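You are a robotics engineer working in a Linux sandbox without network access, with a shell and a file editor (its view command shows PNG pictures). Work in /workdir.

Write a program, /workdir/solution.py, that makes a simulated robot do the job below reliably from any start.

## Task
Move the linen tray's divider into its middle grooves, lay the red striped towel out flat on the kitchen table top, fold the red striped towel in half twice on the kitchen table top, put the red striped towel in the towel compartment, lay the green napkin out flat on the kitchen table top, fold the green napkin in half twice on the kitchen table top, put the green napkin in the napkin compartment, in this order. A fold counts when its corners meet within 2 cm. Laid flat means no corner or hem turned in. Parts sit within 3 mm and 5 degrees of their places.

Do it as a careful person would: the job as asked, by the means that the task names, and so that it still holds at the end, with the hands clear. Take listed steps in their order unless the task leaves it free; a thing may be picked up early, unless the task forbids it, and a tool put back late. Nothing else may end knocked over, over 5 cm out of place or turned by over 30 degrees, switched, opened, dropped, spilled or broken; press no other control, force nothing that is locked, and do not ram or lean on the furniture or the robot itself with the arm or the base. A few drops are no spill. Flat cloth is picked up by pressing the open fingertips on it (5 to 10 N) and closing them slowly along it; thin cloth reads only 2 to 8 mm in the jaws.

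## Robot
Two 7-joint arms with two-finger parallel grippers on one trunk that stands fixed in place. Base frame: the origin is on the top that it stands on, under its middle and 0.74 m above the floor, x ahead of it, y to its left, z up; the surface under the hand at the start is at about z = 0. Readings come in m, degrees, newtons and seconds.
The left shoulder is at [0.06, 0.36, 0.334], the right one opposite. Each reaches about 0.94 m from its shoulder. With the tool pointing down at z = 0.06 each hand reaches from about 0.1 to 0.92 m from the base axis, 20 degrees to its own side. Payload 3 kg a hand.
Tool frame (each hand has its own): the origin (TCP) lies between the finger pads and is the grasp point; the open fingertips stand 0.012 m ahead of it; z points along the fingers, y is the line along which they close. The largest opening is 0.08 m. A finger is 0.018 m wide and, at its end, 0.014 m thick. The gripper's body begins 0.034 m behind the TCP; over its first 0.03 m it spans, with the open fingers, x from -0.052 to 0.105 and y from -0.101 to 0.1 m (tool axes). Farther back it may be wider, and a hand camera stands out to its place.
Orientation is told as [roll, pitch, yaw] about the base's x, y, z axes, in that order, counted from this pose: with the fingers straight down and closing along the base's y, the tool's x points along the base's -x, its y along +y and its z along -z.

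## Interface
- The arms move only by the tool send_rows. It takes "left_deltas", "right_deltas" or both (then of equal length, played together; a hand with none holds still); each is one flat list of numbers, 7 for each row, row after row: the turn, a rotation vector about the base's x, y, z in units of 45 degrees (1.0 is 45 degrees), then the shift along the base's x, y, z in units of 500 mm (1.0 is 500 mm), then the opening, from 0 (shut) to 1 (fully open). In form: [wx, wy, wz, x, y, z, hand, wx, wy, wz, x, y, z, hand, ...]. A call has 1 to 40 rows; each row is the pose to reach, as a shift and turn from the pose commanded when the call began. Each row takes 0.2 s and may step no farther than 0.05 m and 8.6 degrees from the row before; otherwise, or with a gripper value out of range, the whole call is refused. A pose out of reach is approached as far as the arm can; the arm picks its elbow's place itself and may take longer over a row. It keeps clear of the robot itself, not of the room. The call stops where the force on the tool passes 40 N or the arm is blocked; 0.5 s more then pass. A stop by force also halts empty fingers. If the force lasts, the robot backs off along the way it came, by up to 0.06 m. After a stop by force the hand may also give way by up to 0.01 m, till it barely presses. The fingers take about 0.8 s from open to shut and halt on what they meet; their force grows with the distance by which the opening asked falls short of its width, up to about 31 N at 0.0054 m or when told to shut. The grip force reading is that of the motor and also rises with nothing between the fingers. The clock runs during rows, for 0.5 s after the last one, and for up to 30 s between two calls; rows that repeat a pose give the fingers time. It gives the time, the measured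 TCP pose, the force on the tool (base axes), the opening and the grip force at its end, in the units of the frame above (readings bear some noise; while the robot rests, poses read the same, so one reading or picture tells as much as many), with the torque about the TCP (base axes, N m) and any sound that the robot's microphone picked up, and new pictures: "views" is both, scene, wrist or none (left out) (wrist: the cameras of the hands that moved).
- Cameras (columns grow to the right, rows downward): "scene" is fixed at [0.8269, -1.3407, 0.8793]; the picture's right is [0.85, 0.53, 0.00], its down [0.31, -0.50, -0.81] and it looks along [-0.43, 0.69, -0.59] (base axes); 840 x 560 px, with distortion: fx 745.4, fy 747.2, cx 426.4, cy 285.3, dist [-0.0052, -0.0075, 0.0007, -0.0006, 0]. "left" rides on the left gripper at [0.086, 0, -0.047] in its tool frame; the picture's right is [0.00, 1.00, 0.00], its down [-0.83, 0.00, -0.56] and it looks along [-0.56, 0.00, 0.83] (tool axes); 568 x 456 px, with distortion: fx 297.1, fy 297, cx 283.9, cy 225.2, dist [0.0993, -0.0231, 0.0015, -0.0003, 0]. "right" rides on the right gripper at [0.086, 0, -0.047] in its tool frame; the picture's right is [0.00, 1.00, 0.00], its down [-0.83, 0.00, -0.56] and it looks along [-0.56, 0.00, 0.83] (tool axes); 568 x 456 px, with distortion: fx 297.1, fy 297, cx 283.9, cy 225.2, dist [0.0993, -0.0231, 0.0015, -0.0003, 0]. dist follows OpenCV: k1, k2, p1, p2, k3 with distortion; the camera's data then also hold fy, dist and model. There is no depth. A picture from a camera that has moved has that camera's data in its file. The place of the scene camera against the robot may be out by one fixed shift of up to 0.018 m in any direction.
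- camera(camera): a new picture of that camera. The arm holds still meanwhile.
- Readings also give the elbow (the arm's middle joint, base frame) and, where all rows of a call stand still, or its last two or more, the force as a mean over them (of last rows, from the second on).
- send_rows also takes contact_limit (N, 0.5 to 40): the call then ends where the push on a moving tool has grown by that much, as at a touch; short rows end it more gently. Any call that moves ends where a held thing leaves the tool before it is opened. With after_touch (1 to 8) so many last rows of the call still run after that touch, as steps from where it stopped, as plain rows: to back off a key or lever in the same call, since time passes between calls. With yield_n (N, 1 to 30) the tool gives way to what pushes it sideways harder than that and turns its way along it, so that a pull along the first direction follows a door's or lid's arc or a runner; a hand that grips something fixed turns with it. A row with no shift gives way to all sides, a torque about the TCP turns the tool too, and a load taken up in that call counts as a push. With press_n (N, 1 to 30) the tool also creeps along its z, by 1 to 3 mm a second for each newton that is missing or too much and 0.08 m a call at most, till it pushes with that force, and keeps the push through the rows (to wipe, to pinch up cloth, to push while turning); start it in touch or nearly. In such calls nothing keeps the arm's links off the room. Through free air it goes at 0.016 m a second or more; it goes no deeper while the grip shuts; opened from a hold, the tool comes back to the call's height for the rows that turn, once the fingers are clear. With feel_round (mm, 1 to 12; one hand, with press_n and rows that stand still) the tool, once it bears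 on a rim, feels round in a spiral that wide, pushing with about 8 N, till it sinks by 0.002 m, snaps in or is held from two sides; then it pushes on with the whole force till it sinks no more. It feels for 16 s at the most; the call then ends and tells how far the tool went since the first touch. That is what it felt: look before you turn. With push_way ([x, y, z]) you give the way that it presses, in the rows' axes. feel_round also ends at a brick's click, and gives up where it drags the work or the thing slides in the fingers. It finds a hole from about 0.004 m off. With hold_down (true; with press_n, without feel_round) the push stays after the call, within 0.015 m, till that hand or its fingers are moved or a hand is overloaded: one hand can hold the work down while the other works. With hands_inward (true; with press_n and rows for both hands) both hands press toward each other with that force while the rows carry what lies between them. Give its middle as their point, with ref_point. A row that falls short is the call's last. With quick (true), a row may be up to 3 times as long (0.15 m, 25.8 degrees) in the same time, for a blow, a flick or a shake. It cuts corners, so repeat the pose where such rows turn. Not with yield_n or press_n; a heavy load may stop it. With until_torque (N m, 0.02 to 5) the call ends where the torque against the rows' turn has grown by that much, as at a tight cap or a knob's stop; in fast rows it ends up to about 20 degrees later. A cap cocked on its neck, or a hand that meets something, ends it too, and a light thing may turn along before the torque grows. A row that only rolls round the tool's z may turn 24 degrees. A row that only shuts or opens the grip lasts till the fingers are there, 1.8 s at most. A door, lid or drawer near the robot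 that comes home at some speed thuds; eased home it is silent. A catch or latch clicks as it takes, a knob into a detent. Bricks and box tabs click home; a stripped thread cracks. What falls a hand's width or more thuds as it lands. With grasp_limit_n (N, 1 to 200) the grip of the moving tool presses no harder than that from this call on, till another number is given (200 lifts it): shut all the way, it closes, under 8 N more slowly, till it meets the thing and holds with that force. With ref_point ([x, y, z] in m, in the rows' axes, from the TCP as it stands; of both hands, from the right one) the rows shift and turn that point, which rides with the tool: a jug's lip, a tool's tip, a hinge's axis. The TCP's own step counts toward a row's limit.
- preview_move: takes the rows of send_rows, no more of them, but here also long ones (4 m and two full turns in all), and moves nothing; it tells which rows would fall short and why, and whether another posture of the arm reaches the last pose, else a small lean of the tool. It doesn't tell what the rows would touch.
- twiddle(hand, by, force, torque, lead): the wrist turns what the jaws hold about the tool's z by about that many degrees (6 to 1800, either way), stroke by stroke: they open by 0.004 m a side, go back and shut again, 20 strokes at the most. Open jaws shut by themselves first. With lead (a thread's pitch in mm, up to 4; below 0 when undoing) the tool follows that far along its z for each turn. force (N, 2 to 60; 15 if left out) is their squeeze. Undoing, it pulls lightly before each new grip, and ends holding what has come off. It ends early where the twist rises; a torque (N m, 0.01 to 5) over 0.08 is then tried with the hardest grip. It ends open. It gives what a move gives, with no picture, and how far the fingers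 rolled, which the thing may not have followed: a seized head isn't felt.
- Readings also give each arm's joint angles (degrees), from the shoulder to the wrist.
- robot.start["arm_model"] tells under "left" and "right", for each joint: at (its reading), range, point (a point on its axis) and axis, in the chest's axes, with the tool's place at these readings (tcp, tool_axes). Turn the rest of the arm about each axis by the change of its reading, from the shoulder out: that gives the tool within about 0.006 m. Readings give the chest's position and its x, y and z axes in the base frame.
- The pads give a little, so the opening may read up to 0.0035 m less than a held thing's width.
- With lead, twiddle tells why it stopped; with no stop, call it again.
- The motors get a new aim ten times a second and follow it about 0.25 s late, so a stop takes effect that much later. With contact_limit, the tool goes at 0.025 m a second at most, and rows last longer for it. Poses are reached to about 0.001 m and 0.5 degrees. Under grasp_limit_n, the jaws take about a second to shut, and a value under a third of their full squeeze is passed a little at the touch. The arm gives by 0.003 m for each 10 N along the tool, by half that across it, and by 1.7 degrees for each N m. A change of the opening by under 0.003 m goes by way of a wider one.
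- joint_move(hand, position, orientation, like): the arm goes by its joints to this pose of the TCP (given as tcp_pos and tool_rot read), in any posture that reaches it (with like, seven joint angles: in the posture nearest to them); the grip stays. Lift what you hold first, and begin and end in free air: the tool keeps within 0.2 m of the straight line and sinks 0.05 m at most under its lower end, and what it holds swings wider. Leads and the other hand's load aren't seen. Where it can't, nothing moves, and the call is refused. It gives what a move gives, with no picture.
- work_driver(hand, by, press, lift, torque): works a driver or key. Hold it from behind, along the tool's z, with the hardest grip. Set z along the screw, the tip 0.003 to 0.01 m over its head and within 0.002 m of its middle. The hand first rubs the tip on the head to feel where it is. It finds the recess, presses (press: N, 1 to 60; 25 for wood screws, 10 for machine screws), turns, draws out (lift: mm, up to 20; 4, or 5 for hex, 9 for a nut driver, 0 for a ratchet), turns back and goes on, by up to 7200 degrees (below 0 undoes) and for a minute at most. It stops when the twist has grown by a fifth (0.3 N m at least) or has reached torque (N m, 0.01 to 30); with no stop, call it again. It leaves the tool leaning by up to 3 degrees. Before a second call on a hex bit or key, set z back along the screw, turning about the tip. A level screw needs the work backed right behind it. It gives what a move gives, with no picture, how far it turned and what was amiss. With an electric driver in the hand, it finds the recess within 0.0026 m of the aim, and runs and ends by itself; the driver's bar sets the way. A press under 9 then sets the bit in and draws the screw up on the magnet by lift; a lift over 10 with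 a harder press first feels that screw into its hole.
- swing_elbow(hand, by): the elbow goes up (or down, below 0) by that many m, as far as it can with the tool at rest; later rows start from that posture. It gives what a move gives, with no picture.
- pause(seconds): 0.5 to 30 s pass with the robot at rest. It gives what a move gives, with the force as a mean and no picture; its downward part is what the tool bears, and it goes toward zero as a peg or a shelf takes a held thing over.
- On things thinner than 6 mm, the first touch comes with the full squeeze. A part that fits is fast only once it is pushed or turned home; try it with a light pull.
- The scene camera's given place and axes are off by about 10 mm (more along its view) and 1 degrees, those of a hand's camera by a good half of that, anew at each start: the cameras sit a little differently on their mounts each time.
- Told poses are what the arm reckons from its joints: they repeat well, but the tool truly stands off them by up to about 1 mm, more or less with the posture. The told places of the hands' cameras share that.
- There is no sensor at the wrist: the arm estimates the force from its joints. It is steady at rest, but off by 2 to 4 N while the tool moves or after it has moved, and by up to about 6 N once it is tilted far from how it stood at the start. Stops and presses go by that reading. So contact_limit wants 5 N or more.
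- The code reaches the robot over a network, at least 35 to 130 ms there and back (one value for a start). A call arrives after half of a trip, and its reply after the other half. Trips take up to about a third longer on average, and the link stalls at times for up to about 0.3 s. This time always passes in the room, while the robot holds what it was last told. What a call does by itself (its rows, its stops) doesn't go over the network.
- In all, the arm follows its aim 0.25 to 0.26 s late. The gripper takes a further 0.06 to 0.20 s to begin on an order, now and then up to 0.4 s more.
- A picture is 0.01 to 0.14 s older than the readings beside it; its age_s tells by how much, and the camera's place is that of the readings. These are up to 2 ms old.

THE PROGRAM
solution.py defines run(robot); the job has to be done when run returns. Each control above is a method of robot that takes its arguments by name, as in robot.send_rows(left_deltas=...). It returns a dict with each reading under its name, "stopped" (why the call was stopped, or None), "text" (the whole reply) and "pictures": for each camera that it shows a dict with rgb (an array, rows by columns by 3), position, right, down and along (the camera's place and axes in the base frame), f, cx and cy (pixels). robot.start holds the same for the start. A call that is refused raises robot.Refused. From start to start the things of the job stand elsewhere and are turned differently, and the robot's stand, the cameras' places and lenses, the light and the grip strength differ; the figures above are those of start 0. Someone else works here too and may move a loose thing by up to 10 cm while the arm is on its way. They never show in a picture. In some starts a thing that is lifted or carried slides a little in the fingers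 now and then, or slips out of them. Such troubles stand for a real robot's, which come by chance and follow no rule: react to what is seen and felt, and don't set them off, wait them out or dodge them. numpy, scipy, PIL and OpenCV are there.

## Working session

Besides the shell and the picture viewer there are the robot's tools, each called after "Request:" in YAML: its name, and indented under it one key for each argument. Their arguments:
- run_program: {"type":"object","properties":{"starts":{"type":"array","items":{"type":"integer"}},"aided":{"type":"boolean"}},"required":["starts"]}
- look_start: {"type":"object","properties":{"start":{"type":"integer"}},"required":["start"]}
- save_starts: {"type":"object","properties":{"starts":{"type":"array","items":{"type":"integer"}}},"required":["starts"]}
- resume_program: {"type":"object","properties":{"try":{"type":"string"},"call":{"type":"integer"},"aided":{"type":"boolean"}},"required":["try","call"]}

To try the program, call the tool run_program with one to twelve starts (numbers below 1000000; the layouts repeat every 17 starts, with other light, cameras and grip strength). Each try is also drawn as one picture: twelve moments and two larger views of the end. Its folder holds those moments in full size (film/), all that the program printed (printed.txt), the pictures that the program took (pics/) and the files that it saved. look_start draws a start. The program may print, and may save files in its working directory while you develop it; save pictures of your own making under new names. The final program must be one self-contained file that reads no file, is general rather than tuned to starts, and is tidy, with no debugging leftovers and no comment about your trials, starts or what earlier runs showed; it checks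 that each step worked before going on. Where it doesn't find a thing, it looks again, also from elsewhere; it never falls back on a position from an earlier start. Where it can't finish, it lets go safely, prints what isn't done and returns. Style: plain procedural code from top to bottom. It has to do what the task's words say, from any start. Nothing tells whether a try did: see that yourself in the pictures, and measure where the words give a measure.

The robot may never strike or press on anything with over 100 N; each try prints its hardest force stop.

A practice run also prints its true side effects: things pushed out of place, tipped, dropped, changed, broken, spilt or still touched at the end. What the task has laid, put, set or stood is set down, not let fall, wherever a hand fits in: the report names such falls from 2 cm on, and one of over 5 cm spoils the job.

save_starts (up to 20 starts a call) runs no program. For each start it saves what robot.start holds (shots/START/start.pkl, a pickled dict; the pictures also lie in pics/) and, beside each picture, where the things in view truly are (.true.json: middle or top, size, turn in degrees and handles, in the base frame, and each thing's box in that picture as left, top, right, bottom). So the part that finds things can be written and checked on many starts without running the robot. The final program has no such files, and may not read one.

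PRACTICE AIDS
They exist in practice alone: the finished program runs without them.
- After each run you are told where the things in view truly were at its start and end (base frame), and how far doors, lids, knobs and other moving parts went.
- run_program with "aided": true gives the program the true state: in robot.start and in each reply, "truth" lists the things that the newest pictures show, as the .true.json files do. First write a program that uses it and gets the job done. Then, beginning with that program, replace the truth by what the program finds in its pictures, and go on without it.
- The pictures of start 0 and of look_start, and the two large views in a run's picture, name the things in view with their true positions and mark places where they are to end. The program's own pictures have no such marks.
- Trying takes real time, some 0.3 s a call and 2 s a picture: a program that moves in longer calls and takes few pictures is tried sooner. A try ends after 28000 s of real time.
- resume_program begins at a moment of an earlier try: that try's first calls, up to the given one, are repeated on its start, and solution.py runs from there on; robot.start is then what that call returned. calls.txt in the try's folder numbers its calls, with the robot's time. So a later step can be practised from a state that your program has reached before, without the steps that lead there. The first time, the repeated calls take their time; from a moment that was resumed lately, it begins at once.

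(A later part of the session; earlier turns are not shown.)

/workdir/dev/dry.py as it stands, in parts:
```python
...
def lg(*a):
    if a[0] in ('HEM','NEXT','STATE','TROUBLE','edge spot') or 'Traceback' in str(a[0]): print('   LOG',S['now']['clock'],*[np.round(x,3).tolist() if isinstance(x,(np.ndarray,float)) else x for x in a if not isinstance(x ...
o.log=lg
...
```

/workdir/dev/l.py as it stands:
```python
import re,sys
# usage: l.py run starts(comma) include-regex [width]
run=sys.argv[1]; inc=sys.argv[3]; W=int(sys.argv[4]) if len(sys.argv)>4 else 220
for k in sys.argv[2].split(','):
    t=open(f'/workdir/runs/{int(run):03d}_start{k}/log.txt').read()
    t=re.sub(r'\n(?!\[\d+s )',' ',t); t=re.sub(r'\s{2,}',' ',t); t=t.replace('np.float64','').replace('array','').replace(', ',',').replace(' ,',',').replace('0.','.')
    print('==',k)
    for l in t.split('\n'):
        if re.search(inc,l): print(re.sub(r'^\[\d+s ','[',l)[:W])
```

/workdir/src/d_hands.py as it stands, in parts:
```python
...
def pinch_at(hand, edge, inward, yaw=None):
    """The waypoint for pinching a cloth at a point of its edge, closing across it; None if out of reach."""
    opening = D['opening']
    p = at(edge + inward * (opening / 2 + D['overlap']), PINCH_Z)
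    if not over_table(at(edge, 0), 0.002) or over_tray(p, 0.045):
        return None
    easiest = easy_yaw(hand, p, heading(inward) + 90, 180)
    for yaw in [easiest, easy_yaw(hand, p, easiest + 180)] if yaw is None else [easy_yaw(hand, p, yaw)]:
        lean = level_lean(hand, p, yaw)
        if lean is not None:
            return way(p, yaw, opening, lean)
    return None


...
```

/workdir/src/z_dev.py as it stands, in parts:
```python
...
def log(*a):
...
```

```bash
cd /workdir; cat > dev/s.py <<'E'
import re,sys
# compact story: s.py run starts
run=sys.argv[1]
for k in sys.argv[2].split(','):
    t=open(f'/workdir/runs/{int(run):03d}_start{k}/log.txt').read()
    t=re.sub(r'\n(?!\[\d+s )',' ',t); t=re.sub(r'\s{2,}',' ',t); t=t.replace('np.float64','').replace(', ',',')
    out=[]
    for l in t.split('\n'):
        m=re.match(r'\[\d+s (\d+)\.\d c(\d+)\] +(.*)',l)
        if not m: continue
        c,n,b=m.groups(); w=b.split(' ')
        f=lambda x:x.replace('0.','.')
        if w[0]=='lane': out.append(re.sub("[{}']",'',b[5:])[:90]+'\n ')
        elif w[0]=='SEAT': out.append('seat:'+w[-1])
        elif w[0]=='PINCH': out.append(w[2]+re.search(r' w(\S+)',b).group(1).replace('0.00','').replace('0.0','X') if w[1]=='ok' else w[2]+'miss')
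        elif w[0]=='STATE': out.append(f'\n  {c}s[{w[1]}]')
        elif w[0]=='HANG': out.append('hang'+f(w[1][:5]))
        elif w[0] in('HEM','NEXT'): out.append(w[0].lower()+w[1][:3])
        elif w[0]=='edge': out.append('e'+w[2][:3])
        elif w[0]=='TAUT': out.append('T'+f(w[1][:5]))
        elif w[0]=='TROUBLE': out.append('!'+re.sub(r' [LR] \[.*','',b[8:])[:70]+'!')
        elif w[0]=='!!' and 'as much as' not in b: out.append('('+('reach:'+re.sub(r'.*can: ','',b)[:60] if 'out of reach' in b else b[3:75])+')')
        elif w[0]=='Traceback': out.append('TB '+b[-110:])
        elif w[0] in('FOLD','TWO','PLOW','CARRY','PUT','STOWED','FETCH','RESHUT','hung'): out.append(w[0])
        elif w[0].isupper() and w[0] not in('RECT','SPAN'): out.append(f(b[:40]))
    print('==',k,' '.join(out))
E
python3 dev/s.py 012 0,2,4,6,8,10,1,3,5,7,9,11
```

```text
== 0 lane: 0,cloth: towel,opening: 0.05,wipe: False,first: 0,plow: [0.04,5]
  seat:no seat:yes 
  60s[None] e2.1 RESHUT R19 (stopped in row 24 (right hand): the held thing left the tool; the comman) !stopped in row 24 (right hand): the held thing left the tool; the comm! 
  100s[None] e2.8 RESHUT R66 hang.403 e0.5 Lmiss e7.3 Lmiss e7.1 L34 e0.5 R27 T.433 T.462 next0.6 RESHUT R25 T.386 hung 
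  282s[None] hem7.4 e0.2 R25 hang.509 e0.9 L27 T.454 next1.5 R25 T.363 hung 
  395s[None] hem9.0 e1.1 R21 hang.541 e0.7 L29 TB ntil'] + 45: raise SystemError('dev clock cap') ^^^^^^^^^^^^^^^^^^^^^^^^^^^^^^^^^^ SystemError: dev clock cap 
== 2 lane: 2,cloth: towel,opening: 0.056,wipe: True,first: 1,plow: [0.04,5]
  seat:yes 
  40s[None] e0.7 R5 hang.395 e1.3 Lmiss e7.2 (stopped in row 1 (left hand): the force on the tool passed its limit at ) L29 e1.3 R29 T.458 nextinf !no second corner of the towel could be taken! 
  172s[None] e0.4 R32 hang.245 !the towel does not hang freely from the hand! 
  220s[None] e0.4 R14 hang.498 e0.5 L32 T.404 T.426 next0.8 RESHUT R25 T.402 hung (reach:row 3 (row 3: joint 4 at its end (1 is at the shoulder); sho) (reach:row 1 (row 1: the arm would meet the robot's body; short by ) (reach:row 1 (row 1: joint 4 at its end (1 is at the shoulder); sho) (reach:row 1 (row 1: joint 4 at its end (1 is at the shoulder); sho) TB (**ways) ~~~~^^^^^^^^ File "solution.py",line 244,in move raise Trouble(why) <run_path>.Trouble: out of reach 
== 4 lane: 4,cloth: towel,opening: 0.05,wipe: True,first: 2,plow: [0.05,7]
  seat:no seat:no seat:no seat:no seat:yes 
  108s[None] e0.8 Rmiss 
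  129s[None] e1.0 R16 hang.380 e1.2 L27 e0.4 R2 T.513 nextinf !no second corner of the towel could be taken! 
  249s[None] e0.4 RESHUT R35 hang.345 e8.6 (stopped in row 7 (left hand): the force on the tool passed its limit at ) (stopped in row 4 (left hand): the force on the tool passed its limit at ) (stopped in row 4 (left hand): the force on the tool passed its limit at ) L31 (stopped in row 19 (right hand): the force on the tool passed its limit a) !stopped in row 19 (right hand): the force on the tool passed its limit! 
  334s[None] e1.6 RESHUT R31 hang.412 e1.4 L97 RESHUT e0.6 R31 T.392 next1.2 TB ntil'] + 45: raise SystemError('dev clock cap') ^^^^^^^^^^^^^^^^^^^^^^^^^^^^^^^^^^ SystemError: dev clock cap 
== 6 lane: 6,cloth: towel,opening: 0.056,wipe: False,first: 3,plow: [0.05,7]
  seat:yes 
  43s[None] e1.0 R25 hang.473 e0.4 L25 T.456 next2.2 RESHUT R25 T.362 T.367 hung 
  153s[None] hem7.7 e0.4 R31 hang.473 e0.4 L28 T.466 next1.7 R25 T.372 hung 
  256s[None] e0.2 R22 hang.509 e0.5 L25 T.445 next2.3 RESHUT R25 T.356 hung 
  380s[None] hem6.2 e0.2 R25 hang.497 e0.6 L25 T.383 TB ntil'] + 45: raise SystemError('dev clock cap') ^^^^^^^^^^^^^^^^^^^^^^^^^^^^^^^^^^ SystemError: dev clock cap 
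== 8 lane: 8,cloth: towel,opening: 0.05,wipe: False,first: 4,plow: [0.05,7]
  seat:no seat:yes 
  63s[None] e0.4 R32 hang.426 e0.4 L18 e0.5 R21 T.522 next0.9 RESHUT R24 T.408 hung 
  214s[None] heminf e2.6 R24 hang.442 e0.9 L28 e1.4 R32 T.432 next0.7 R28 T.409 hung 
  351s[None] hem12. e0.2 R24 hang.558 e0.4 L24 T.498 next1.1 R24 T.388 TB ntil'] + 45: raise SystemError('dev clock cap') ^^^^^^^^^^^^^^^^^^^^^^^^^^^^^^^^^^ SystemError: dev clock cap 
== 10 lane: 10,cloth: towel,opening: 0.056,wipe: True,first: 0,plow: [0.04,5]
  seat:yes 
  42s[None] e1.3 R32 hang.359 e1.2 L28 !the far end of the towel could not be taken! 
  119s[None] e0.8 R4 hang.347 e0.9 L36 e0.5 R82 RESHUT e1.1 R32 T.348 next0.9 RESHUT R24 T.414 hung (reach:row 3 (row 3: joint 4 at its end (1 is at the shoulder); sho) 
  273s[None] hem2.7 R28 L24 T.350 hung (reach:row 2 (row 2: the arm would meet the robot's body; short by ) (reach:row 1 (row 1: the arm would meet the robot's body; short by ) !out of reach! (reach:row 1 (row 1: the arm would meet the robot's body; short by ) (reach:row 1 (row 1: the arm would meet the robot's body; short by ) TB (**ways) ~~~~^^^^^^^^ File "solution.py",line 244,in move raise Trouble(why) <run_path>.Trouble: out of reach 
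== 1 lane: 1,cloth: napkin,opening: 0.05,wipe: False,first: 0,plow: [0.04,5]
  seat:no seat:yes 
  61s[None] e1.0 R21 hang.335 e0.7 L23 T.347 next1.6 R18 T.276 hung 
  182s[None] hem0.9 R21 L21 T.287 hung 
  234s[None] hem6.2 e0.8 R18 hang.364 e0.5 L18 T.292 next1.8 R23 T.257 hung 
  359s[None] e1.3 RESHUT R18 hang.351 e1.3 L18 T.332 nextinf !no second corner of the napkin could be taken! TB ntil'] + 45: raise SystemError('dev clock cap') ^^^^^^^^^^^^^^^^^^^^^^^^^^^^^^^^^^ SystemError: dev clock cap 
== 3 lane: 3,cloth: napkin,opening: 0.056,wipe: True,first: 1,plow: [0.04,5]
  seat:yes 
  40s[None] e1.0 R42 hang.296 e1.6 L25 e2.7 R31 T.266 nextinf !no second corner of the napkin could be taken! 
  154s[None] e1.7 R22 hang.370 e0.6 L22 T.306 nextinf !no second corner of the napkin could be taken! 
  246s[None] e2.1 RESHUT R25 hang.263 e0.9 (stopped in row 3 (left hand): the force on the tool passed its limit at ) !stopped in row 3 (left hand): the force on the tool passed its limit a! (reach:row 3 (row 3: the arm would meet the other arm; short by 0.0) 
  311s[None] e2.3 RESHUT R28 hang.168 !the napkin does not hang freely from the hand! 
  360s[None] e1.0 RESHUT R25 hang.225 !the napkin does not hang freely from the hand!
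== 5 lane: 5,cloth: napkin,opening: 0.05,wipe: True,first: 2,plow: [0.05,7]
  seat:yes 
  42s[None] e1.7 R23 hang.251 !the napkin does not hang freely from the hand! 
  86s[None] e2.8 R34 hang.302 e5.1 L26 e3.1 R31 T.242 (reach:row 8 (row 8: the arm would meet the other arm; short by 0.0) (reach:row 2 (row 2: the arm would meet the other arm; short by 0.0) !out of reach! 
  216s[None] e2.1 RESHUT R34 hang.286 e0.9 L23 e2.7 RESHUT R31 T.334 nextinf !no second corner of the napkin could be taken! 
  357s[None] e1.8 R34 RESHUT hang.216 !the napkin does not hang freely from the hand! 
  406s[None] e1.9 (stopped in row 7 (right hand): the held thing left the tool; the command) RESHUT R31 TB ntil'] + 45: raise SystemError('dev clock cap') ^^^^^^^^^^^^^^^^^^^^^^^^^^^^^^^^^^ SystemError: dev clock cap 
== 7 lane: 7,cloth: napkin,opening: 0.056,wipe: False,first: 3,plow: [0.05,7]
  seat:yes 
  42s[None] e2.1 R29 hang.287 e0.9 L21 !the far end of the napkin could not be taken! 
  124s[None] e2.2 RESHUT R36 hang.229 !the napkin does not hang freely from the hand! 
  171s[None] e2.0 R71 RESHUT hang.204 !the napkin does not hang freely from the hand! 
  217s[None] e2.1 RESHUT R44 hang.250 !the napkin does not hang freely from the hand! 
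  264s[None] e1.7 R67 hang.251 !the napkin does not hang freely from the hand! 
  303s[None] e2.3 R21 hang.244 !the napkin does not hang freely from the hand! 
  343s[None] e2.1 R25 hang.355 e1.8 L25 T.326 nextinf !no second corner of the napkin could be taken!
== 9 lane: 9,cloth: napkin,opening: 0.05,wipe: False,first: 4,plow: [0.05,7]
  seat:yes 
  42s[None] e1.4 R6 RESHUT hang.338 e3.9 RESHUT L24 T.277 (reach:row 9 (row 9: the arm would meet the other arm; short by 0.0) (reach:row 1 (row 1: the arm would meet the other arm; short by 0.0) !out of reach! 
  126s[None] e0.7 RESHUT R22 hang.207 !the napkin does not hang freely from the hand! 
  173s[None] e2.6 RESHUT R19 hang.373 e0.2 L22 T.378 next1.9 R22 T.272 T.279 hung 
  291s[None] hem0.6 R22 L22 T.296 hung 
  338s[None] hem1.6 RX125 RESHUT L22 T.290 hung 
  390s[None] hem0.8 R22 L22 T.287 hung
== 11 lane: 11,cloth: napkin,opening: 0.056,wipe: True,first: 0,plow: [0.04,5]
  seat:yes 
  41s[None] e1.0 RESHUT R24 hang.302 e3.3 L27 e2.5 R2 T.208 (reach:row 5 (row 5: the arm would meet the other arm; short by 0.0) (reach:row 2 (row 2: the arm would meet the other arm; short by 0.0) !out of reach! 
  159s[None] e0.4 R2 hang.346 e0.1 L24 T.253 (reach:row 8 (row 8: the arm would meet the other arm; short by 0.0) (reach:row 2 (row 2: the arm would meet the other arm; short by 0.0) !out of reach! (reach:row 3 (row 3: the arm would meet the other arm; short by 0.0) (reach:row 1 (row 1: the arm would meet the other arm; short by 0.0) !in set_down out of reach! (reach:row 1 (row 1: the arm would meet the other arm; short by 0.0) (reach:row 1 (row 1: the arm would meet the other arm; short by 0.0) TB (**ways) ~~~~^^^^^^^^ File "solution.py",line 244,in move raise Trouble(why) <run_path>.Trouble: out of reach 
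```

```bash
cd /workdir; for k in 0 6 8 10 9 1; do echo $k $(ls runs/012_start$k | grep -E '^s[0-9]' | sed 's/.pkl//; s/left/L/; s/right/R/' | grep -vE 'cal|edge|tray|div|hover' | tr '\n' ' '); done; tail -1 runs/012_start0/log.txt | cut -c1-80; grep -h STATE runs/012_start0/log.txt | cut -c1-60
```

```text
0 s011_R_find s012_R_find s014_L_find s015_R_find s016_R_find s018_L_rough s019_L_trail s021_L_trail s023_L_trail s025_R_trail s027_R_diag s029_R_hung s030_L_find s032_L_rough s033_L_trail s035_R_diag s037_R_hung s038_L_find s040_L_rough s041_L_trail
6 s011_R_find s012_R_find s014_L_rough s015_L_trail s017_R_diag s019_R_hung s020_L_find s022_L_rough s023_L_trail s025_R_diag s027_R_hung s028_L_find s030_L_rough s031_L_trail s033_R_diag s035_R_hung s036_L_find s038_L_rough s039_L_trail
8 s011_R_find s012_R_find s014_L_rough s015_L_trail s017_R_trail s019_R_diag s021_R_hung s022_L_find s024_L_rough s025_L_trail s027_R_trail s029_R_diag s031_R_hung s032_L_find s034_L_rough s035_L_trail s037_R_diag
10 s011_R_find s012_R_find s014_L_rough s015_L_trail s017_R_trail s018_R_trail s019_R_trail s020_L_find s022_L_rough s023_L_trail s025_R_trail s027_R_trail s029_R_diag s031_R_hung s032_L_find s035_R_hung
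9 s011_R_find s013_L_rough s014_L_trail s016_L_find s018_L_rough s019_L_find s021_L_rough s022_L_trail s024_R_diag s026_R_hung s027_L_find s030_R_hung s031_L_find s034_R_hung s035_L_find s038_R_hung
1 s011_R_find s013_L_rough s014_L_trail s016_R_diag s018_R_hung s019_L_find s022_R_hung s023_L_find s025_L_rough s026_L_trail s028_R_diag s030_R_hung s031_L_find s033_L_rough s034_L_trail s036_R_diag

[130s 60.2 c36] STATE None 0 0
[293s 100.0 c56] STATE None 0 0
[1108s 282.7 c143] STATE None 0 0
[1564s 395.9 c196] STATE None 0 0
```

```bash
cd /workdir/dev; R=../runs/012_start; python3 o.py B 5 330 ${R}6/s015* ${R}6/s017* ${R}6/s020* ${R}6/s025* ${R}6/s028* ${R}6/s033* ${R}6/s036* ${R}0/s030* ${R}0/s038* ${R}8/s022* ${R}8/s032* ${R}10/s032* ${R}9/s027* ${R}9/s031* ${R}9/s035* ${R}1/s019* ${R}1/s023* ${R}1/s031* ${R}0/s027* ${R}8/s029*
```

```text
(no output)
```

View /workdir/tmp/m.jpg

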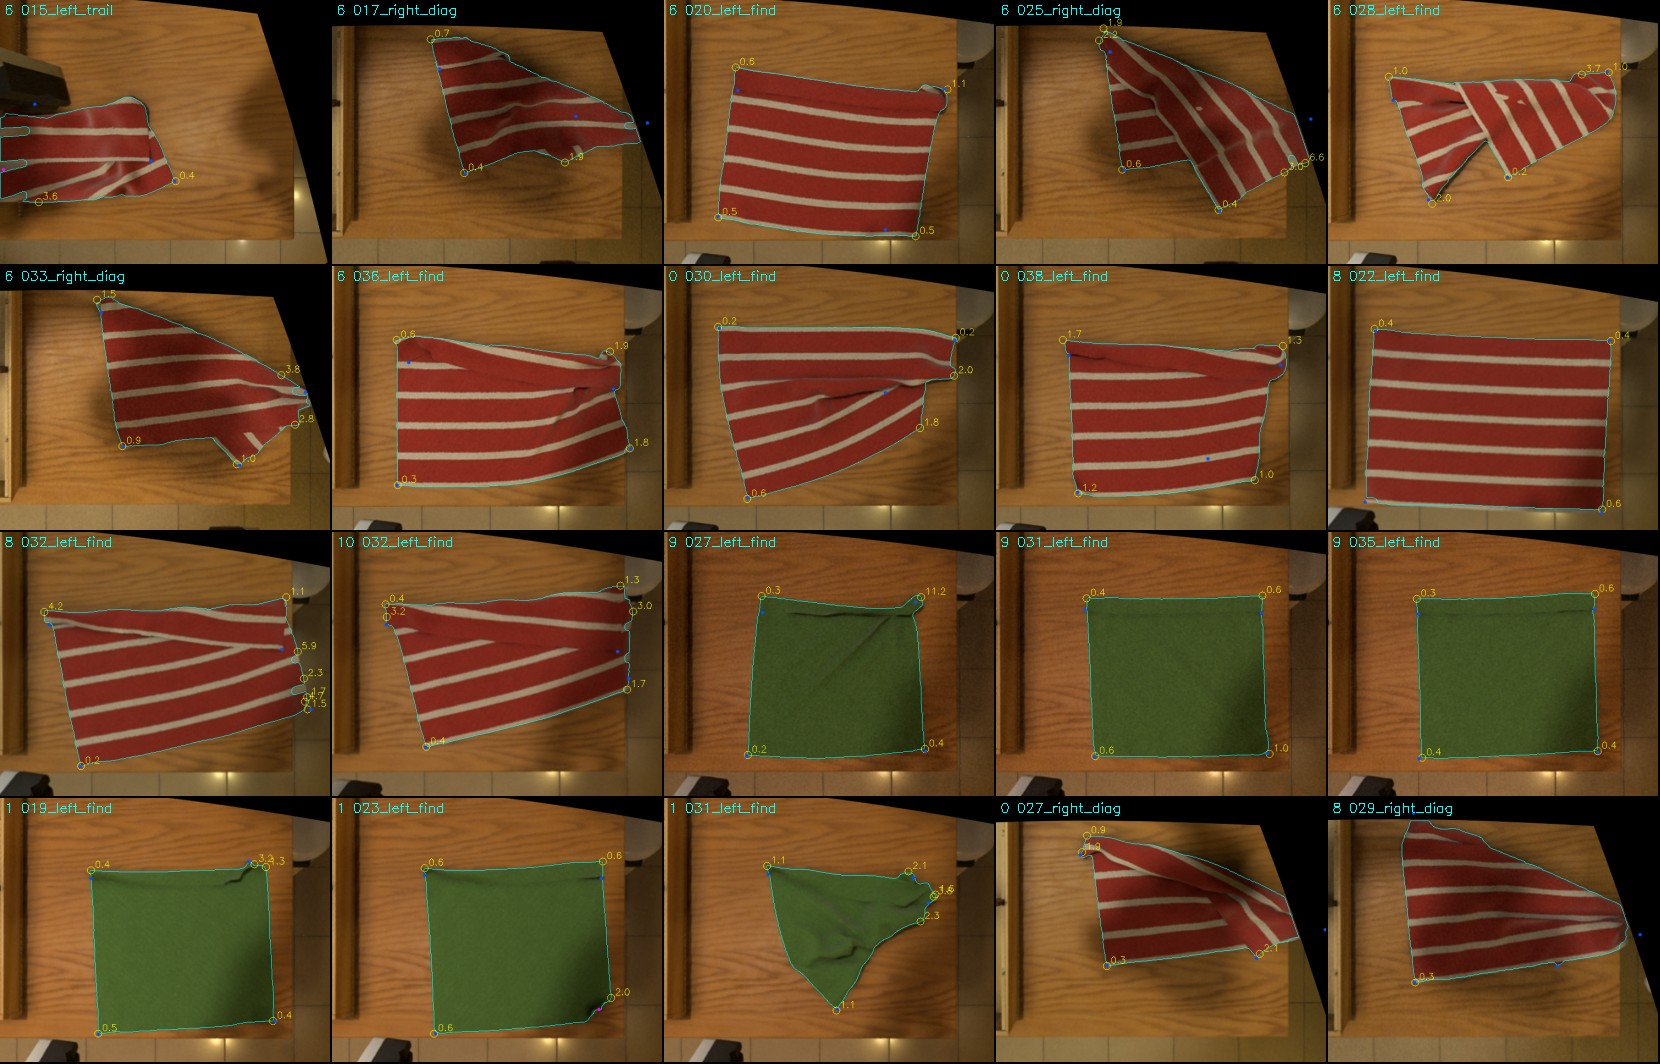

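```bash
cd /workdir; ls tmp/src_v6 runs | tr '\n' ' ' | cut -c1-1500; echo; grep -n -A26 'def lay_flat' tmp/src_v6/*.py | cut -d- -f3- | cut -c1-190; grep -n -A12 'def let_go\|def pinch_at\|def press_shut' tmp/src_v6/*.py | cut -d- -f3- | cut -c1-190; python3 dev/l.py 012 8 'RECT' 420 | sed -n 3p
```

```text
runs: 002_start0 003_start0 003_start1 003_start2 003_start3 004_start0 004_start1 004_start10 004_start11 004_start12 004_start14 004_start15 004_start16 004_start3 004_start4 004_start7 004_start8 005_start0 005_start1 005_start10 005_start11 005_start2 005_start3 005_start4 005_start5 005_start6 005_start7 005_start8 005_start9 006_start0 006_start1 006_start10 006_start11 006_start2 006_start3 006_start4 006_start5 006_start6 006_start7 006_start8 006_start9 007_start1 008_start1 009_start1 010_start0 010_start1 010_start10 010_start11 010_start2 010_start3 010_start4 010_start5 010_start6 010_start7 010_start8 010_start9 011_start0 011_start1 011_start10 011_start11 011_start2 011_start3 011_start4 011_start5 011_start6 011_start7 011_start8 011_start9 012_start0 012_start1 012_start10 012_start11 012_start2 012_start3 012_start4 012_start5 012_start6 012_start7 012_start8 012_start9  tmp/src_v6: a_motion.py b_vision.py c_room.py d_hands.py e_spread.py f_fold.py z_dev.py 

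tmp/src_v6/e_spread.py:221:def lay_flat(cloth):
    """Lift the cloth by both ends of a hem and draw it in over the table's front edge."""
    front, (length, depth) = S['table']['front'], SIZE[cloth]
    span = min(gap(tcp('left')[:2], tcp('right')[:2]), length - 2 * INSET) - 0.015
    middle = S['table']['left'] - max(length / 2 + 0.015, 0.20)
    move(step=0.02, **{hand: [way(at(tcp(hand) + 0.008 * unit(tcp(OTHER[hand]) - tcp(hand)), 0.07))] for hand in HANDS})
    for hand in HANDS:
        squeeze_fully(hand)
    together(pair(np.array([front - 0.13, middle - span / 2]), 90, span, depth + 0.05), ease=3)
    span = pull_taut(span, length + 0.01)
    y, near = middle - span / 2, front - 0.025 - depth + 0.025
    together(*[pair(np.array([x, y]), 90, span, z) for x, z in ((front + 0.05, depth + 0.03), (front + 0.05, 0.08))], ease=3)
    picture('right', 'hung'); log('hung', truth(cloth))
    together(*[pair(np.array([x, y]), 90, span, z) for x, z in ((front - 0.06, 0.06), (near + 0.03, 0.045), (near, 0.019))], step=0.025)
    for hand in HANDS: picture(hand, 'laid')
    log('laid', st('left'), st('right'), truth(cloth))
    let_go(HANDS, (-0.03, 0) if D['wipe'] else None)
    S['last seen'][cloth] = [bench()]


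def lies_flat(shape, cloth):
    fit = rectangle_of(shape)
    log('RECT', fit['quad'], fit['missing'], fit['stray'], fit['length'], fit['depth'], shape['area'], truth(cloth))
    return (not shape['cut'] and fit['missing'].max() < 0.012 and fit['stray'] < 0.014
            and np.allclose([fit['length'], fit['depth']], SIZE[cloth], rtol=0.06))


tmp/src_v6/d_hands.py:151:def pinch_at(hand, edge, inward, yaw=None):
    """The waypoint for pinching a cloth at a point of its edge, one finger on it and one beside it; None if out of reach."""
    opening = D['opening']
    p = at(edge + inward * (opening / 2 - 0.004), PINCH_Z)
    if not over_table(at(edge, 0), 0.002) or over_tray(p, 0.035):
        return None
    easiest = easy_yaw(hand, p, heading(inward) + 90, 180)
    for yaw in [easiest, easy_yaw(hand, p, easiest + 180)] if yaw is None else [easy_yaw(hand, p, yaw)]:
        lean = level_lean(hand, p, yaw)
        if lean is not None:
            return way(p, yaw, opening, lean)
    return None


tmp/src_v6/d_hands.py:210:def let_go(hands, sweep=None):
    """Open low over the table and come away, on request first stroking the hem flat along a direction."""
    play({hand: [here(hand, D['opening'])] * 2 for hand in hands})
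    if sweep is not None:
        move(step=0.012, **{hand: [way(tcp(hand) + at(sweep, 0))] for hand in hands})
    move(step=0.02, **{hand: [way(tcp(hand) + 0.05 * UP)] for hand in hands})


def pull_taut(least, most):
    """Draw the left hand away from the right until the cloth between them is taut; returns a span just short of that."""
    direction = unit(tcp('left') - tcp('right'))
    go('left', way(tcp('right') + least * direction, lean=S['aim']['left'][1]), step=0.02)
    before = np.array(S['now']['right_contact_force'])
[214.3 c101] RECT [[.2898,.0818],[.6002,.066],[.6123,.497],[.3077,.5148]] [.0003,.0109,.0025,.0024] .0102 .4323 .308 .134 [[[.599,.067,.001],[.288,.087,.012],[.305,.511,.006],[.618,.497,.001]],1.0]
```

```bash
cd /workdir; for r in 005 006; do for k in 0 1 2 3 4 5 6 7 8 9 10 11; do echo -n "$r/$k: "; ls runs/${r}_start$k | grep -E '^s[0-9]' | sed 's/.pkl//; s/_left_/L/; s/_right_/R/;s/^s0//' | grep -E 'flat|laid|find|hung|look|fold|chk' | tr '\n' ' ' | cut -c1-170; echo; done; done; grep -n -A22 'def lay_flat\|def lay_hem' runs/006_start0/solution.py | cut -c1-200 | head -60;  grep -n "D.update\|D\['opening'\] *=" runs/006_start0/solution.py | cut -c1-220
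```

```text
005/0: 
005/1: 
005/2: 
005/3: 
005/4: 
005/5: 
005/6: 
005/7: 
005/8: 
005/9: 
005/10: 29Lflat 

005/11: 
006/0: 
006/1: 11Rfind 23Rhung 24Llaid 25Rlaid 26Lfind 29Rhung 30Llaid 31Rlaid 32Lfind 35Rmidfold 36Lmidfold 37Rfolded 38Lfolded 39Lfold_once 41Lmidfold 42Lfolded 44Lfold_again 

006/2: 11Rfind 13Rfind 15Rfind 

006/3: 11Rfind 20Rhung 21Llaid 22Rlaid 23Lfind 26Lfind 

006/4: 13Rfind 14Rfind 16Rfind 26Lfind 

006/5: 
006/6: 11Rfind 12Rfind 23Lfind 25Lfind 

006/7: 15Rfind 29Lfind 31Lfind 39Rhung 40Llaid 41Rlaid 

006/8: 11Rfind 12Rfind 21Lfind 23Lfind 

006/9: 11Rfind 19Rhung 20Llaid 21Rlaid 22Lfind 25Rhung 26Llaid 27Rlaid 28Lfind 31Rhung 32Llaid 33Rlaid 

006/10: 13Rfind 14Rfind 16Rfind 33Lfind 

006/11: 
1139:def lay_flat(cloth):
1140-    """Lift the cloth by both ends of a hem and draw it in over the table's front edge."""
1141-    front, (length, depth) = S['table']['front'], SIZE[cloth]
1142-    span = min(gap(tcp('left')[:2], tcp('right')[:2]), length - 2 * INSET) - 0.015
1143-    middle = S['table']['left'] - max(length / 2 + 0.015, 0.20)
1144-    move(step=0.02, **{hand: [way(at(tcp(hand) + 0.008 * unit(tcp(OTHER[hand]) - tcp(hand)), 0.07))] for hand in HANDS})
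1145-    for hand in HANDS:
1146-        squeeze_fully(hand)
1147-    together(pair(np.array([front - 0.13, middle - span / 2]), 90, span, depth + 0.05), ease=3)
1148-    span = pull_taut(span, length + 0.01)
1149-    y, near = middle - span / 2, front - 0.025 - depth + 0.025
1150-    together(*[pair(np.array([x, y]), 90, span, z) for x, z in ((front + 0.05, depth + 0.03), (front + 0.05, 0.08))], ease=3)
1151-    picture('right', 'hung'); log('hung', truth(cloth))
1152-    together(*[pair(np.array([x, y]), 90, span, z) for x, z in ((front - 0.06, 0.06), (near + 0.03, 0.045), (near, 0.019))], step=0.025)
1153-    for hand in HANDS: picture(hand, 'laid')
1154-    log('laid', st('left'), st('right'), truth(cloth))
1155-    let_go(HANDS, (-0.03, 0) if D['wipe'] else None)
1156-    S['last seen'][cloth] = [bench()]
1157-
1158-
1159-def lies_flat(shape, cloth):
1160-    fit = rectangle_of(shape)
1161-    log('RECT', fit['quad'], fit['missing'], fit['stray'], fit['length'], fit['depth'], shape['area'], truth(cloth))
1367:D.update(opening=0.036, wipe=False, carry=1, rounds=3, cloth='towel')
1371:    D.update(lane=k, cloth=['towel', 'napkin'][k % 2], opening=[0.036, 0.028][k // 2 % 2], wipe=k // 2 in (2, 3, 5), carry=[1, -1][k // 2 in (1, 2, 5)])
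```

```bash
cd /workdir/dev; R=../runs/006_start; python3 dev/l.py 2>/dev/null; python3 l.py 006 1,9,3 'lane|PINCH|RECT' 150 | cut -c1-150; python3 o.py raw 4 420 ${R}1/s023* ${R}1/s024* ${R}1/s025* ${R}1/s026* ${R}1/s029* ${R}1/s030* ${R}1/s031* ${R}1/s032* ${R}9/s025* ${R}9/s026* ${R}9/s027* ${R}9/s028* ../runs/012_start9/s030* ../runs/012_start8/s021* ../runs/012_start6/s019* ../runs/012_start0/s029*
```

```text
== 1
[.0 c0] lane {'lane': 1,'cloth': 'napkin','opening': .036,'wipe': False,'carry': 1}
[4.5 c26] RECT [[.4117,-.8428],[.4836,-.8881],[.5028,-.6318],[.4129,-.6297]] [.0223,.0196,.0219,.0199] .021 .235 .0874 .018 (([[ .429,-.718,.001],[ .4
[49.0 c32] PINCH ok R [.493,-.677,.016] [0,0,-56] F[0,0,5] w.0021 g28 q[-43,32,6,127,-9,20,26]
[114.2 c67] PINCH MISS R [.473,.229,.013] [0,0,102] F[0,-1,7] w.0 g32 q[23,67,43,77,-50,54,-24]
[137.1 c77] PINCH ok R [.486,.232,.013] [0,0,105] F[0,0,7] w.0018 g41 q[24,69,43,74,-50,56,-28]
[163.1 c92] RECT [[.3045,.1687],[.5914,.2167],[.5111,.5294],[.2517,.4626]] [.0034,.008,.0023,.0047] .0138 .3107 .2794 .0875 (([[.316,.175,.006],[.587,
[176.0 c99] PINCH ok R [.568,.237,.016] [0,-11,104] F[-1,0,6] w.0018 g36 q[-110,-73,142,60,56,55,-79]
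[18.8 c102] PINCH ok L [.5,.509,.014] [0,0,-75] F[-1,0,9] w.0016 g31 q[-3,27,-10,140,21,13,-110]
[205.7 c117] RECT [[.2624,.1727],[.5835,.1718],[.5838,.4907],[.2632,.4905]] [.0067,.005,.002,.0008] .0066 .3183 .3208 .1023 (([[.583,.172,.001],[.27,.
[219.1 c124] PINCH ok R [.57,.193,.013] [0,0,89] F[-1,0,8] w.0016 g30 q[22,71,40,65,-47,58,-23]
[225.0 c127] PINCH ok L [.571,.472,.014] [0,0,-90] F[0,-1,8] w.0016 g41 q[-5,32,-5,129,8,18,-108]
[24.2 c139] RECT [[.2721,.1755],[.4245,.1701],[.4415,.4936],[.2815,.4933]] [.0025,.0085,.005,.0004] .0089 .321 .1563 .0501 (([[.321,.187,.031],[.276,.
[249.1 c145] PINCH ok L [.362,.48,.014] [0,0,-2] F[0,0,0] w.0018 g41 q[-20,18,4,164,22,-2,-41]
[267.3 c158] RECT [[.2694,.1791],[.4247,.1757],[.4182,.3269],[.2644,.402]] [.0052,.0082,.0069,.0034] .0163 .1871 .1632 .0294 (([[.266,.186,.014],[.274
[293.4 c167] PINCH ok L [.341,.35,.015] [0,-3,-177] F[0,0,0] w.0018 g12 q[7,16,5,167,43,0,-208]
== 9
[.0 c0] lane {'lane': 9,'cloth': 'napkin','opening': .036,'wipe': False,'carry': 1}
[4.2 c26] RECT [[.4536,-.8176],[.5257,-.9013],[.5201,-.6178],[.4324,-.6262]] [.0143,.0143,.0251,.0221] .0168 .238 .0993 .0176 (([[ .449,-.729,.001],[ 
[57.5 c35] PINCH ok R [.51,-.666,.016] [0,0,-50] F[-1,1,6] w.0019 g22 q[-31,33,-2,125,3,21,13]
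[115.5 c65] PINCH ok R [.47,.257,.013] [0,0,100] F[-1,2,6] w.0022 g23 q[34,66,32,70,-37,53,-27]
[138.6 c79] RECT [[.2979,.1744],[.5917,.2199],[.5157,.5316],[.2652,.4724]] [.0007,.0091,.0031,.0076] .0167 .3103 .2773 .0869 (([[.308,.176,.008],[.588
[15.8 c86] PINCH ok R [.567,.242,.014] [0,-11,103] F[-3,1,9] w.0022 g23 q[28,73,33,60,-29,48,-46]
[164.7 c92] PINCH ok L [.504,.513,.014] [0,0,-77] F[0,0,9] w.0019 g23 q[-8,27,-8,139,16,13,-108]
[186.9 c106] RECT [[.2773,.1738],[.5534,.1499],[.5854,.4694],[.2943,.4897]] [.0052,.0022,.0036,.0023] .0067 .3187 .2845 .0911 (([[.558,.149,.001],[.32
[198.8 c113] PINCH ok R [.543,.173,.013] [0,0,84] F[-2,1,8] w.0022 g23 q[29,59,23,79,-27,46,-23]
[204.7 c116] PINCH ok L [.569,.453,.014] [0,0,-95] F[0,0,7] w.0022 g23 q[-9,31,0,131,1,17,-106]
== 3
[.0 c0] lane {'lane': 3,'cloth': 'napkin','opening': .028,'wipe': False,'carry': -1}
[39.0 c26] RECT [[.4649,-.8599],[.5385,-.9014],[.564,-.6491],[.4755,-.6074]] [.0227,.0064,.0175,.0206] .0203 .2532 .0912 .0212 (([[ .48,-.727,.001],[ 
[47.0 c32] PINCH ok R [.541,-.663,.016] [0,0,-49] F[-2,1,9] w.0017 g38 q[-31,35,0,120,0,23,16]
[111.2 c66] PINCH ok R [.255,.177,.014] [0,0,27] F[-1,0,8] w.0017 g38 q[42,40,25,118,-35,28,67]
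[116.0 c69] PINCH ok L [.46,.28,.014] [0,0,-152] F[0,0,3] w.0011 g38 q[136,-34,-137,144,-70,23,-90]
[143.0 c84] RECT [[.2822,.1811],[.5308,.1462],[.5789,.4617],[.2841,.4832]] [.003,.0049,.0075,.0005] .0217 .3106 .2733 .085 (([[.524,.14,.001],[.316,.1
[153.2 c91] PINCH MISS R [.518,.164,.014] [0,0,81] F[-1,0,8] w.0 g25 q[22,58,32,86,-38,46,-12]
[158.5 c94] PINCH MISS L [.559,.442,.014] [0,0,-98] F[0,-1,7] w.0 g30 q[18,33,-22,131,36,20,-134]
[167.9 c100] RECT [[.2759,.1839],[.5394,.1429],[.5865,.4606],[.2966,.4898]] [.001,.0059,.0076,.0005] .0176 .3139 .2791 .0885 (([[.533,.141,.001],[.303
[179.5 c107] PINCH MISS R [.528,.166,.014] [0,0,82] F[0,0,8] w.0 g27 q[22,60,32,83,-38,48,-13]
[188.9 c110] PINCH MISS L [.567,.442,.014] [0,0,-97] F[-1,-1,8] w.0 g30 q[21,35,-25,129,39,23,-135]
```

View /workdir/tmp/m.jpg

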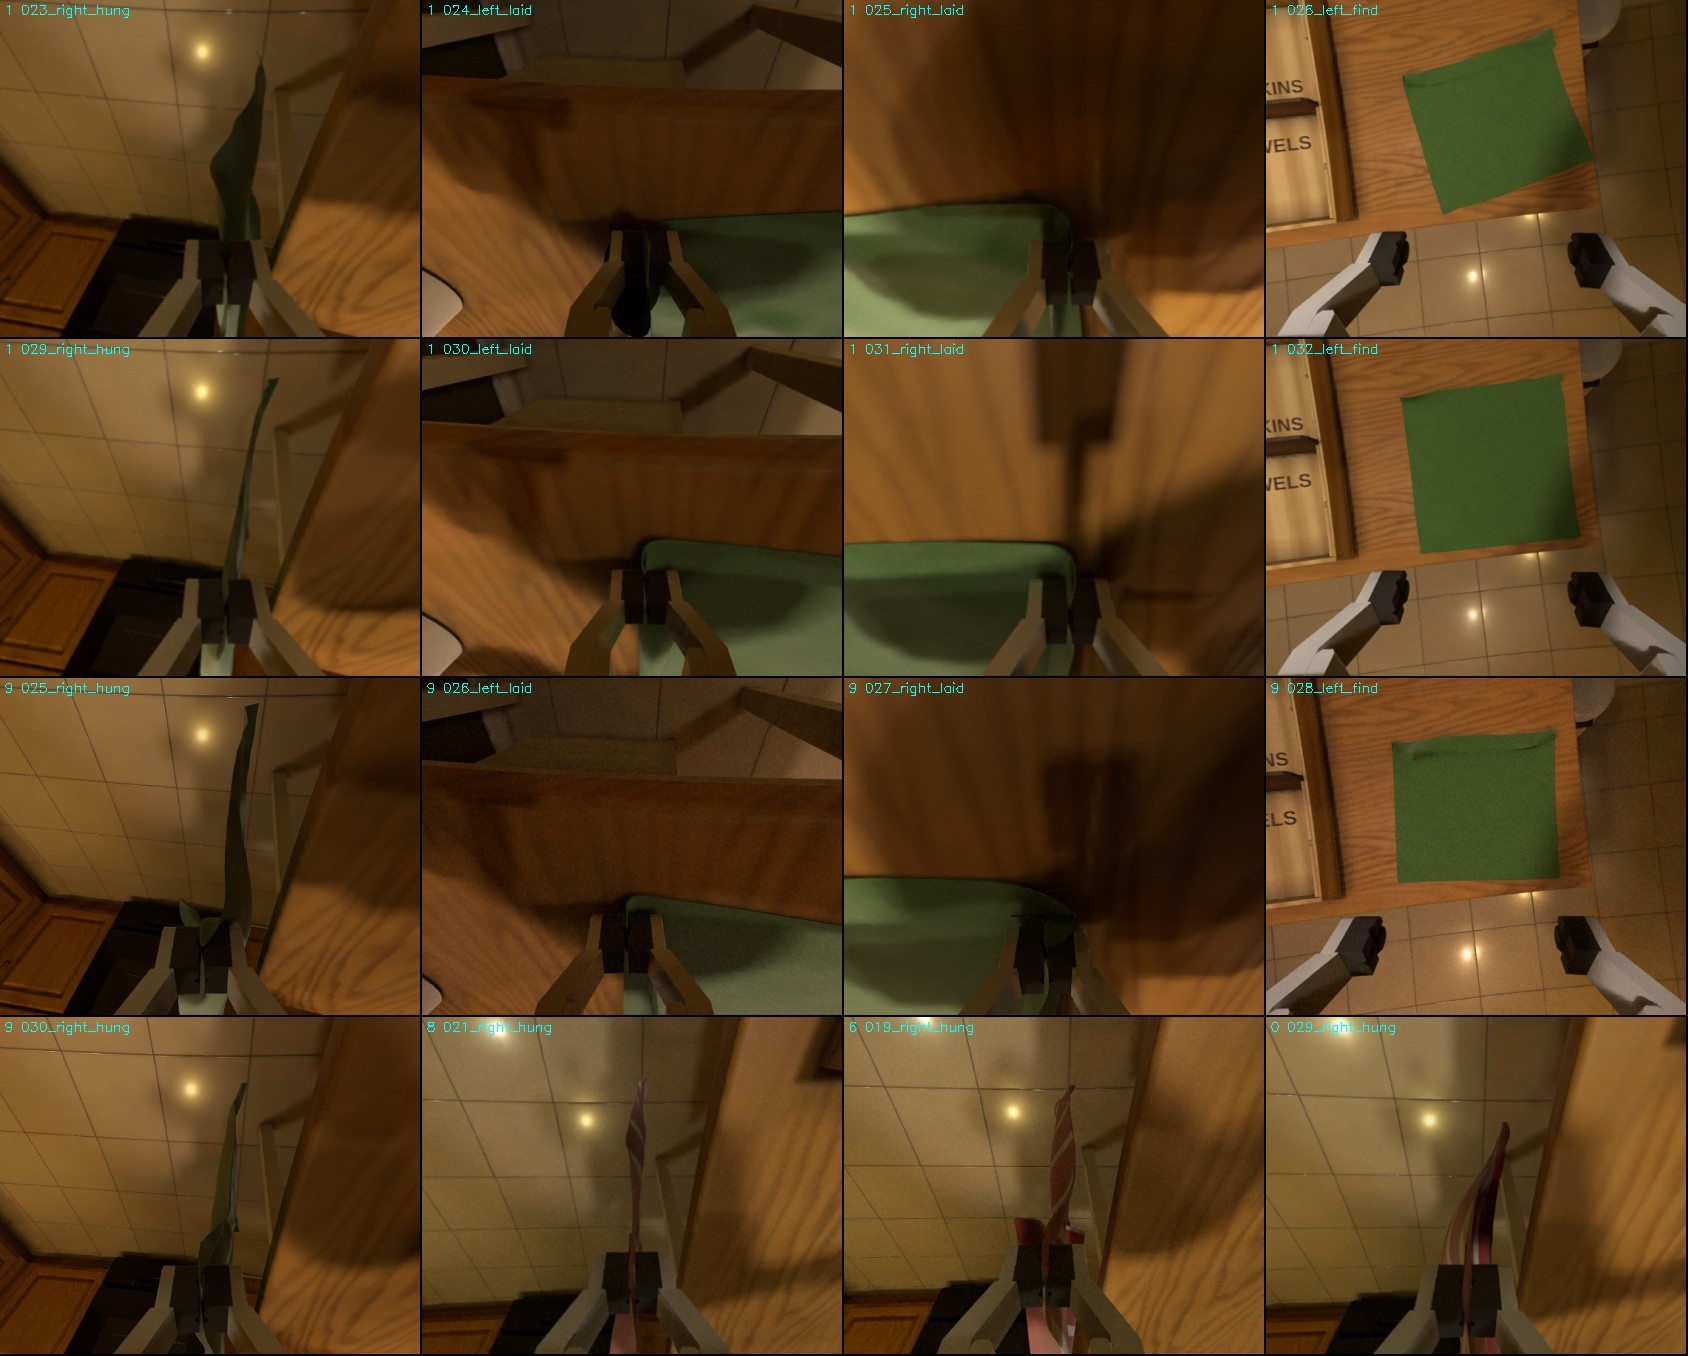

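```bash
cd /workdir/dev; R=../runs/012_start; python3 l.py 012 3,5,7 'HANG' 200 | sed 's/ F\[.*q\[[^]]*\]//' | cut -c1-170; python3 o.py raw 6 280 $(ls ${R}7/s*rough* ${R}5/s*rough* ${R}3/s*rough* ${R}9/s*rough* | head -18)
```

```text
== 3
[61.7 c39] HANG .296 R [.458,.264,.552] [-1,-26,60] [[.428,.288,.407],[.419,.256,.494],[.471,.346,.36],[.457,.337,.282]]
[184.3 c94] HANG .3705 R [.459,.265,.553] [-1,-25,60] [[.482,.278,.26],[.491,.305,.516],[.426,.188,.42],[.455,.328,.211]]
[277.3 c136] HANG .263 R [.458,.265,.552] [-1,-25,60] [[.489,.244,.273],[.434,.326,.441],[.513,.351,.557],[.429,.189,.411]]
[342.4 c167] HANG .1688 R [.458,.265,.553] [-1,-26,60] [[.444,.304,.479],[.427,.332,.472],[.466,.291,.394],[.471,.218,.375]]
[392.2 c189] HANG .2258 R [.458,.266,.553] [-1,-25,60] [[.489,.285,.415],[.442,.328,.335],[.422,.262,.397],[.511,.295,.493]]
== 5
[68.2 c39] HANG .251 R [.455,.263,.552] [0,-24,60] [[.457,.262,.351],[.491,.302,.308],[.449,.246,.384],[.498,.257,.493]]
[116.9 c61] HANG .3023 R [.455,.263,.552] [-1,-24,60] [[.433,.29,.255],[.514,.281,.279],[.412,.291,.459],[.398,.291,.445]]
[248.2 c117] HANG .2867 R [.455,.263,.553] [-1,-24,60] [[.489,.332,.286],[.436,.269,.434],[.465,.275,.491],[.516,.266,.321]]
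[388.7 c174] HANG .2161 R [.455,.262,.552] [-1,-24,60] [[.466,.229,.413],[.452,.266,.39],[.522,.279,.329],[.41,.289,.439]]
== 7
[7.5 c39] HANG .2878 R [.456,.264,.553] [-1,-23,60] [[.477,.285,.358],[.432,.28,.52],[.473,.246,.522],[.467,.357,.299]]
[155.1 c81] HANG .2293 R [.457,.264,.552] [-1,-24,60] [[.486,.315,.336],[.494,.288,.443],[.453,.224,.439],[.406,.222,.406]]
[201.4 c102] HANG .2048 R [.456,.264,.552] [-1,-24,60] [[.469,.302,.543],[.465,.303,.507],[.46,.252,.343],[.465,.22,.341]]
[248.7 c123] HANG .2508 R [.456,.264,.553] [0,-24,60] [[.478,.299,.571],[.525,.29,.475],[.462,.31,.313],[.437,.222,.366]]
[286.5 c143] HANG .2514 R [.456,.264,.553] [-1,-23,60] [[.457,.268,.573],[.517,.282,.485],[.454,.321,.316],[.436,.231,.356]]
[327.4 c163] HANG .2449 R [.456,.264,.553] [-1,-24,60] [[.491,.291,.365],[.467,.22,.517],[.523,.257,.34],[.453,.231,.293]]
[372.5 c183] HANG .3554 R [.457,.264,.553] [-1,-24,60] [[.447,.248,.555],[.432,.283,.329],[.439,.26,.189],[.475,.297,.291]]
```

View /workdir/tmp/m.jpg

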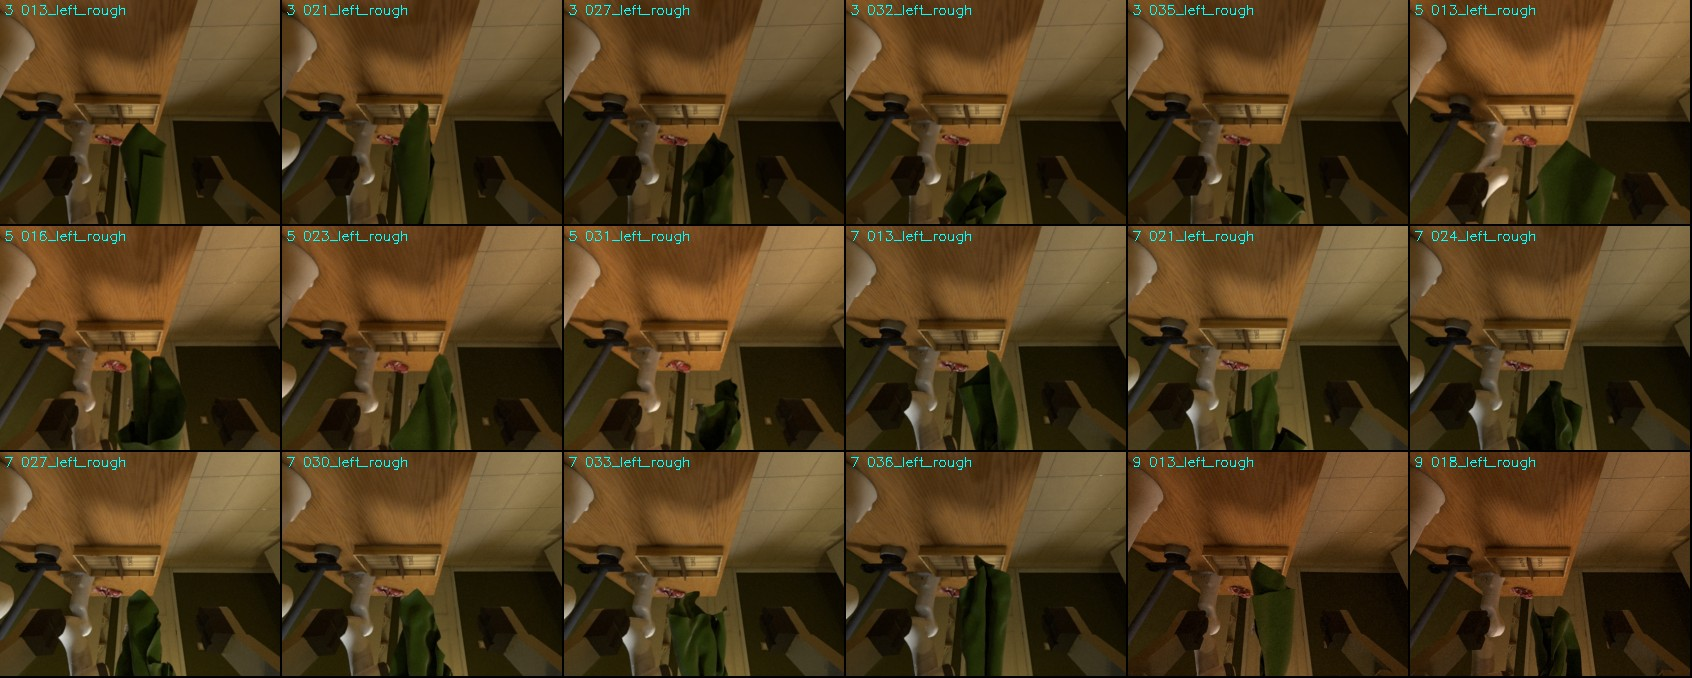

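```bash
cd /workdir/dev; R=../runs/012_start; python3 o.py B 6 280 $(ls ${R}3/s*{trail,diag}* | sort | head -6) $(ls ${R}5/s*{trail,diag}* | sort| head -5) $(ls ${R}7/s*{trail,diag}* | sort | sed -n '1,2p;5,6p') $(ls ${R}1/s*{trail,diag}* | sort) $(ls ${R}2/s*{trail,diag}* | sort | head -4) $(ls ${R}4/s*{trail,diag}* | sort | head -3) ${R}10/s017* ${R}8/s025*
```

```text
(no output)
```

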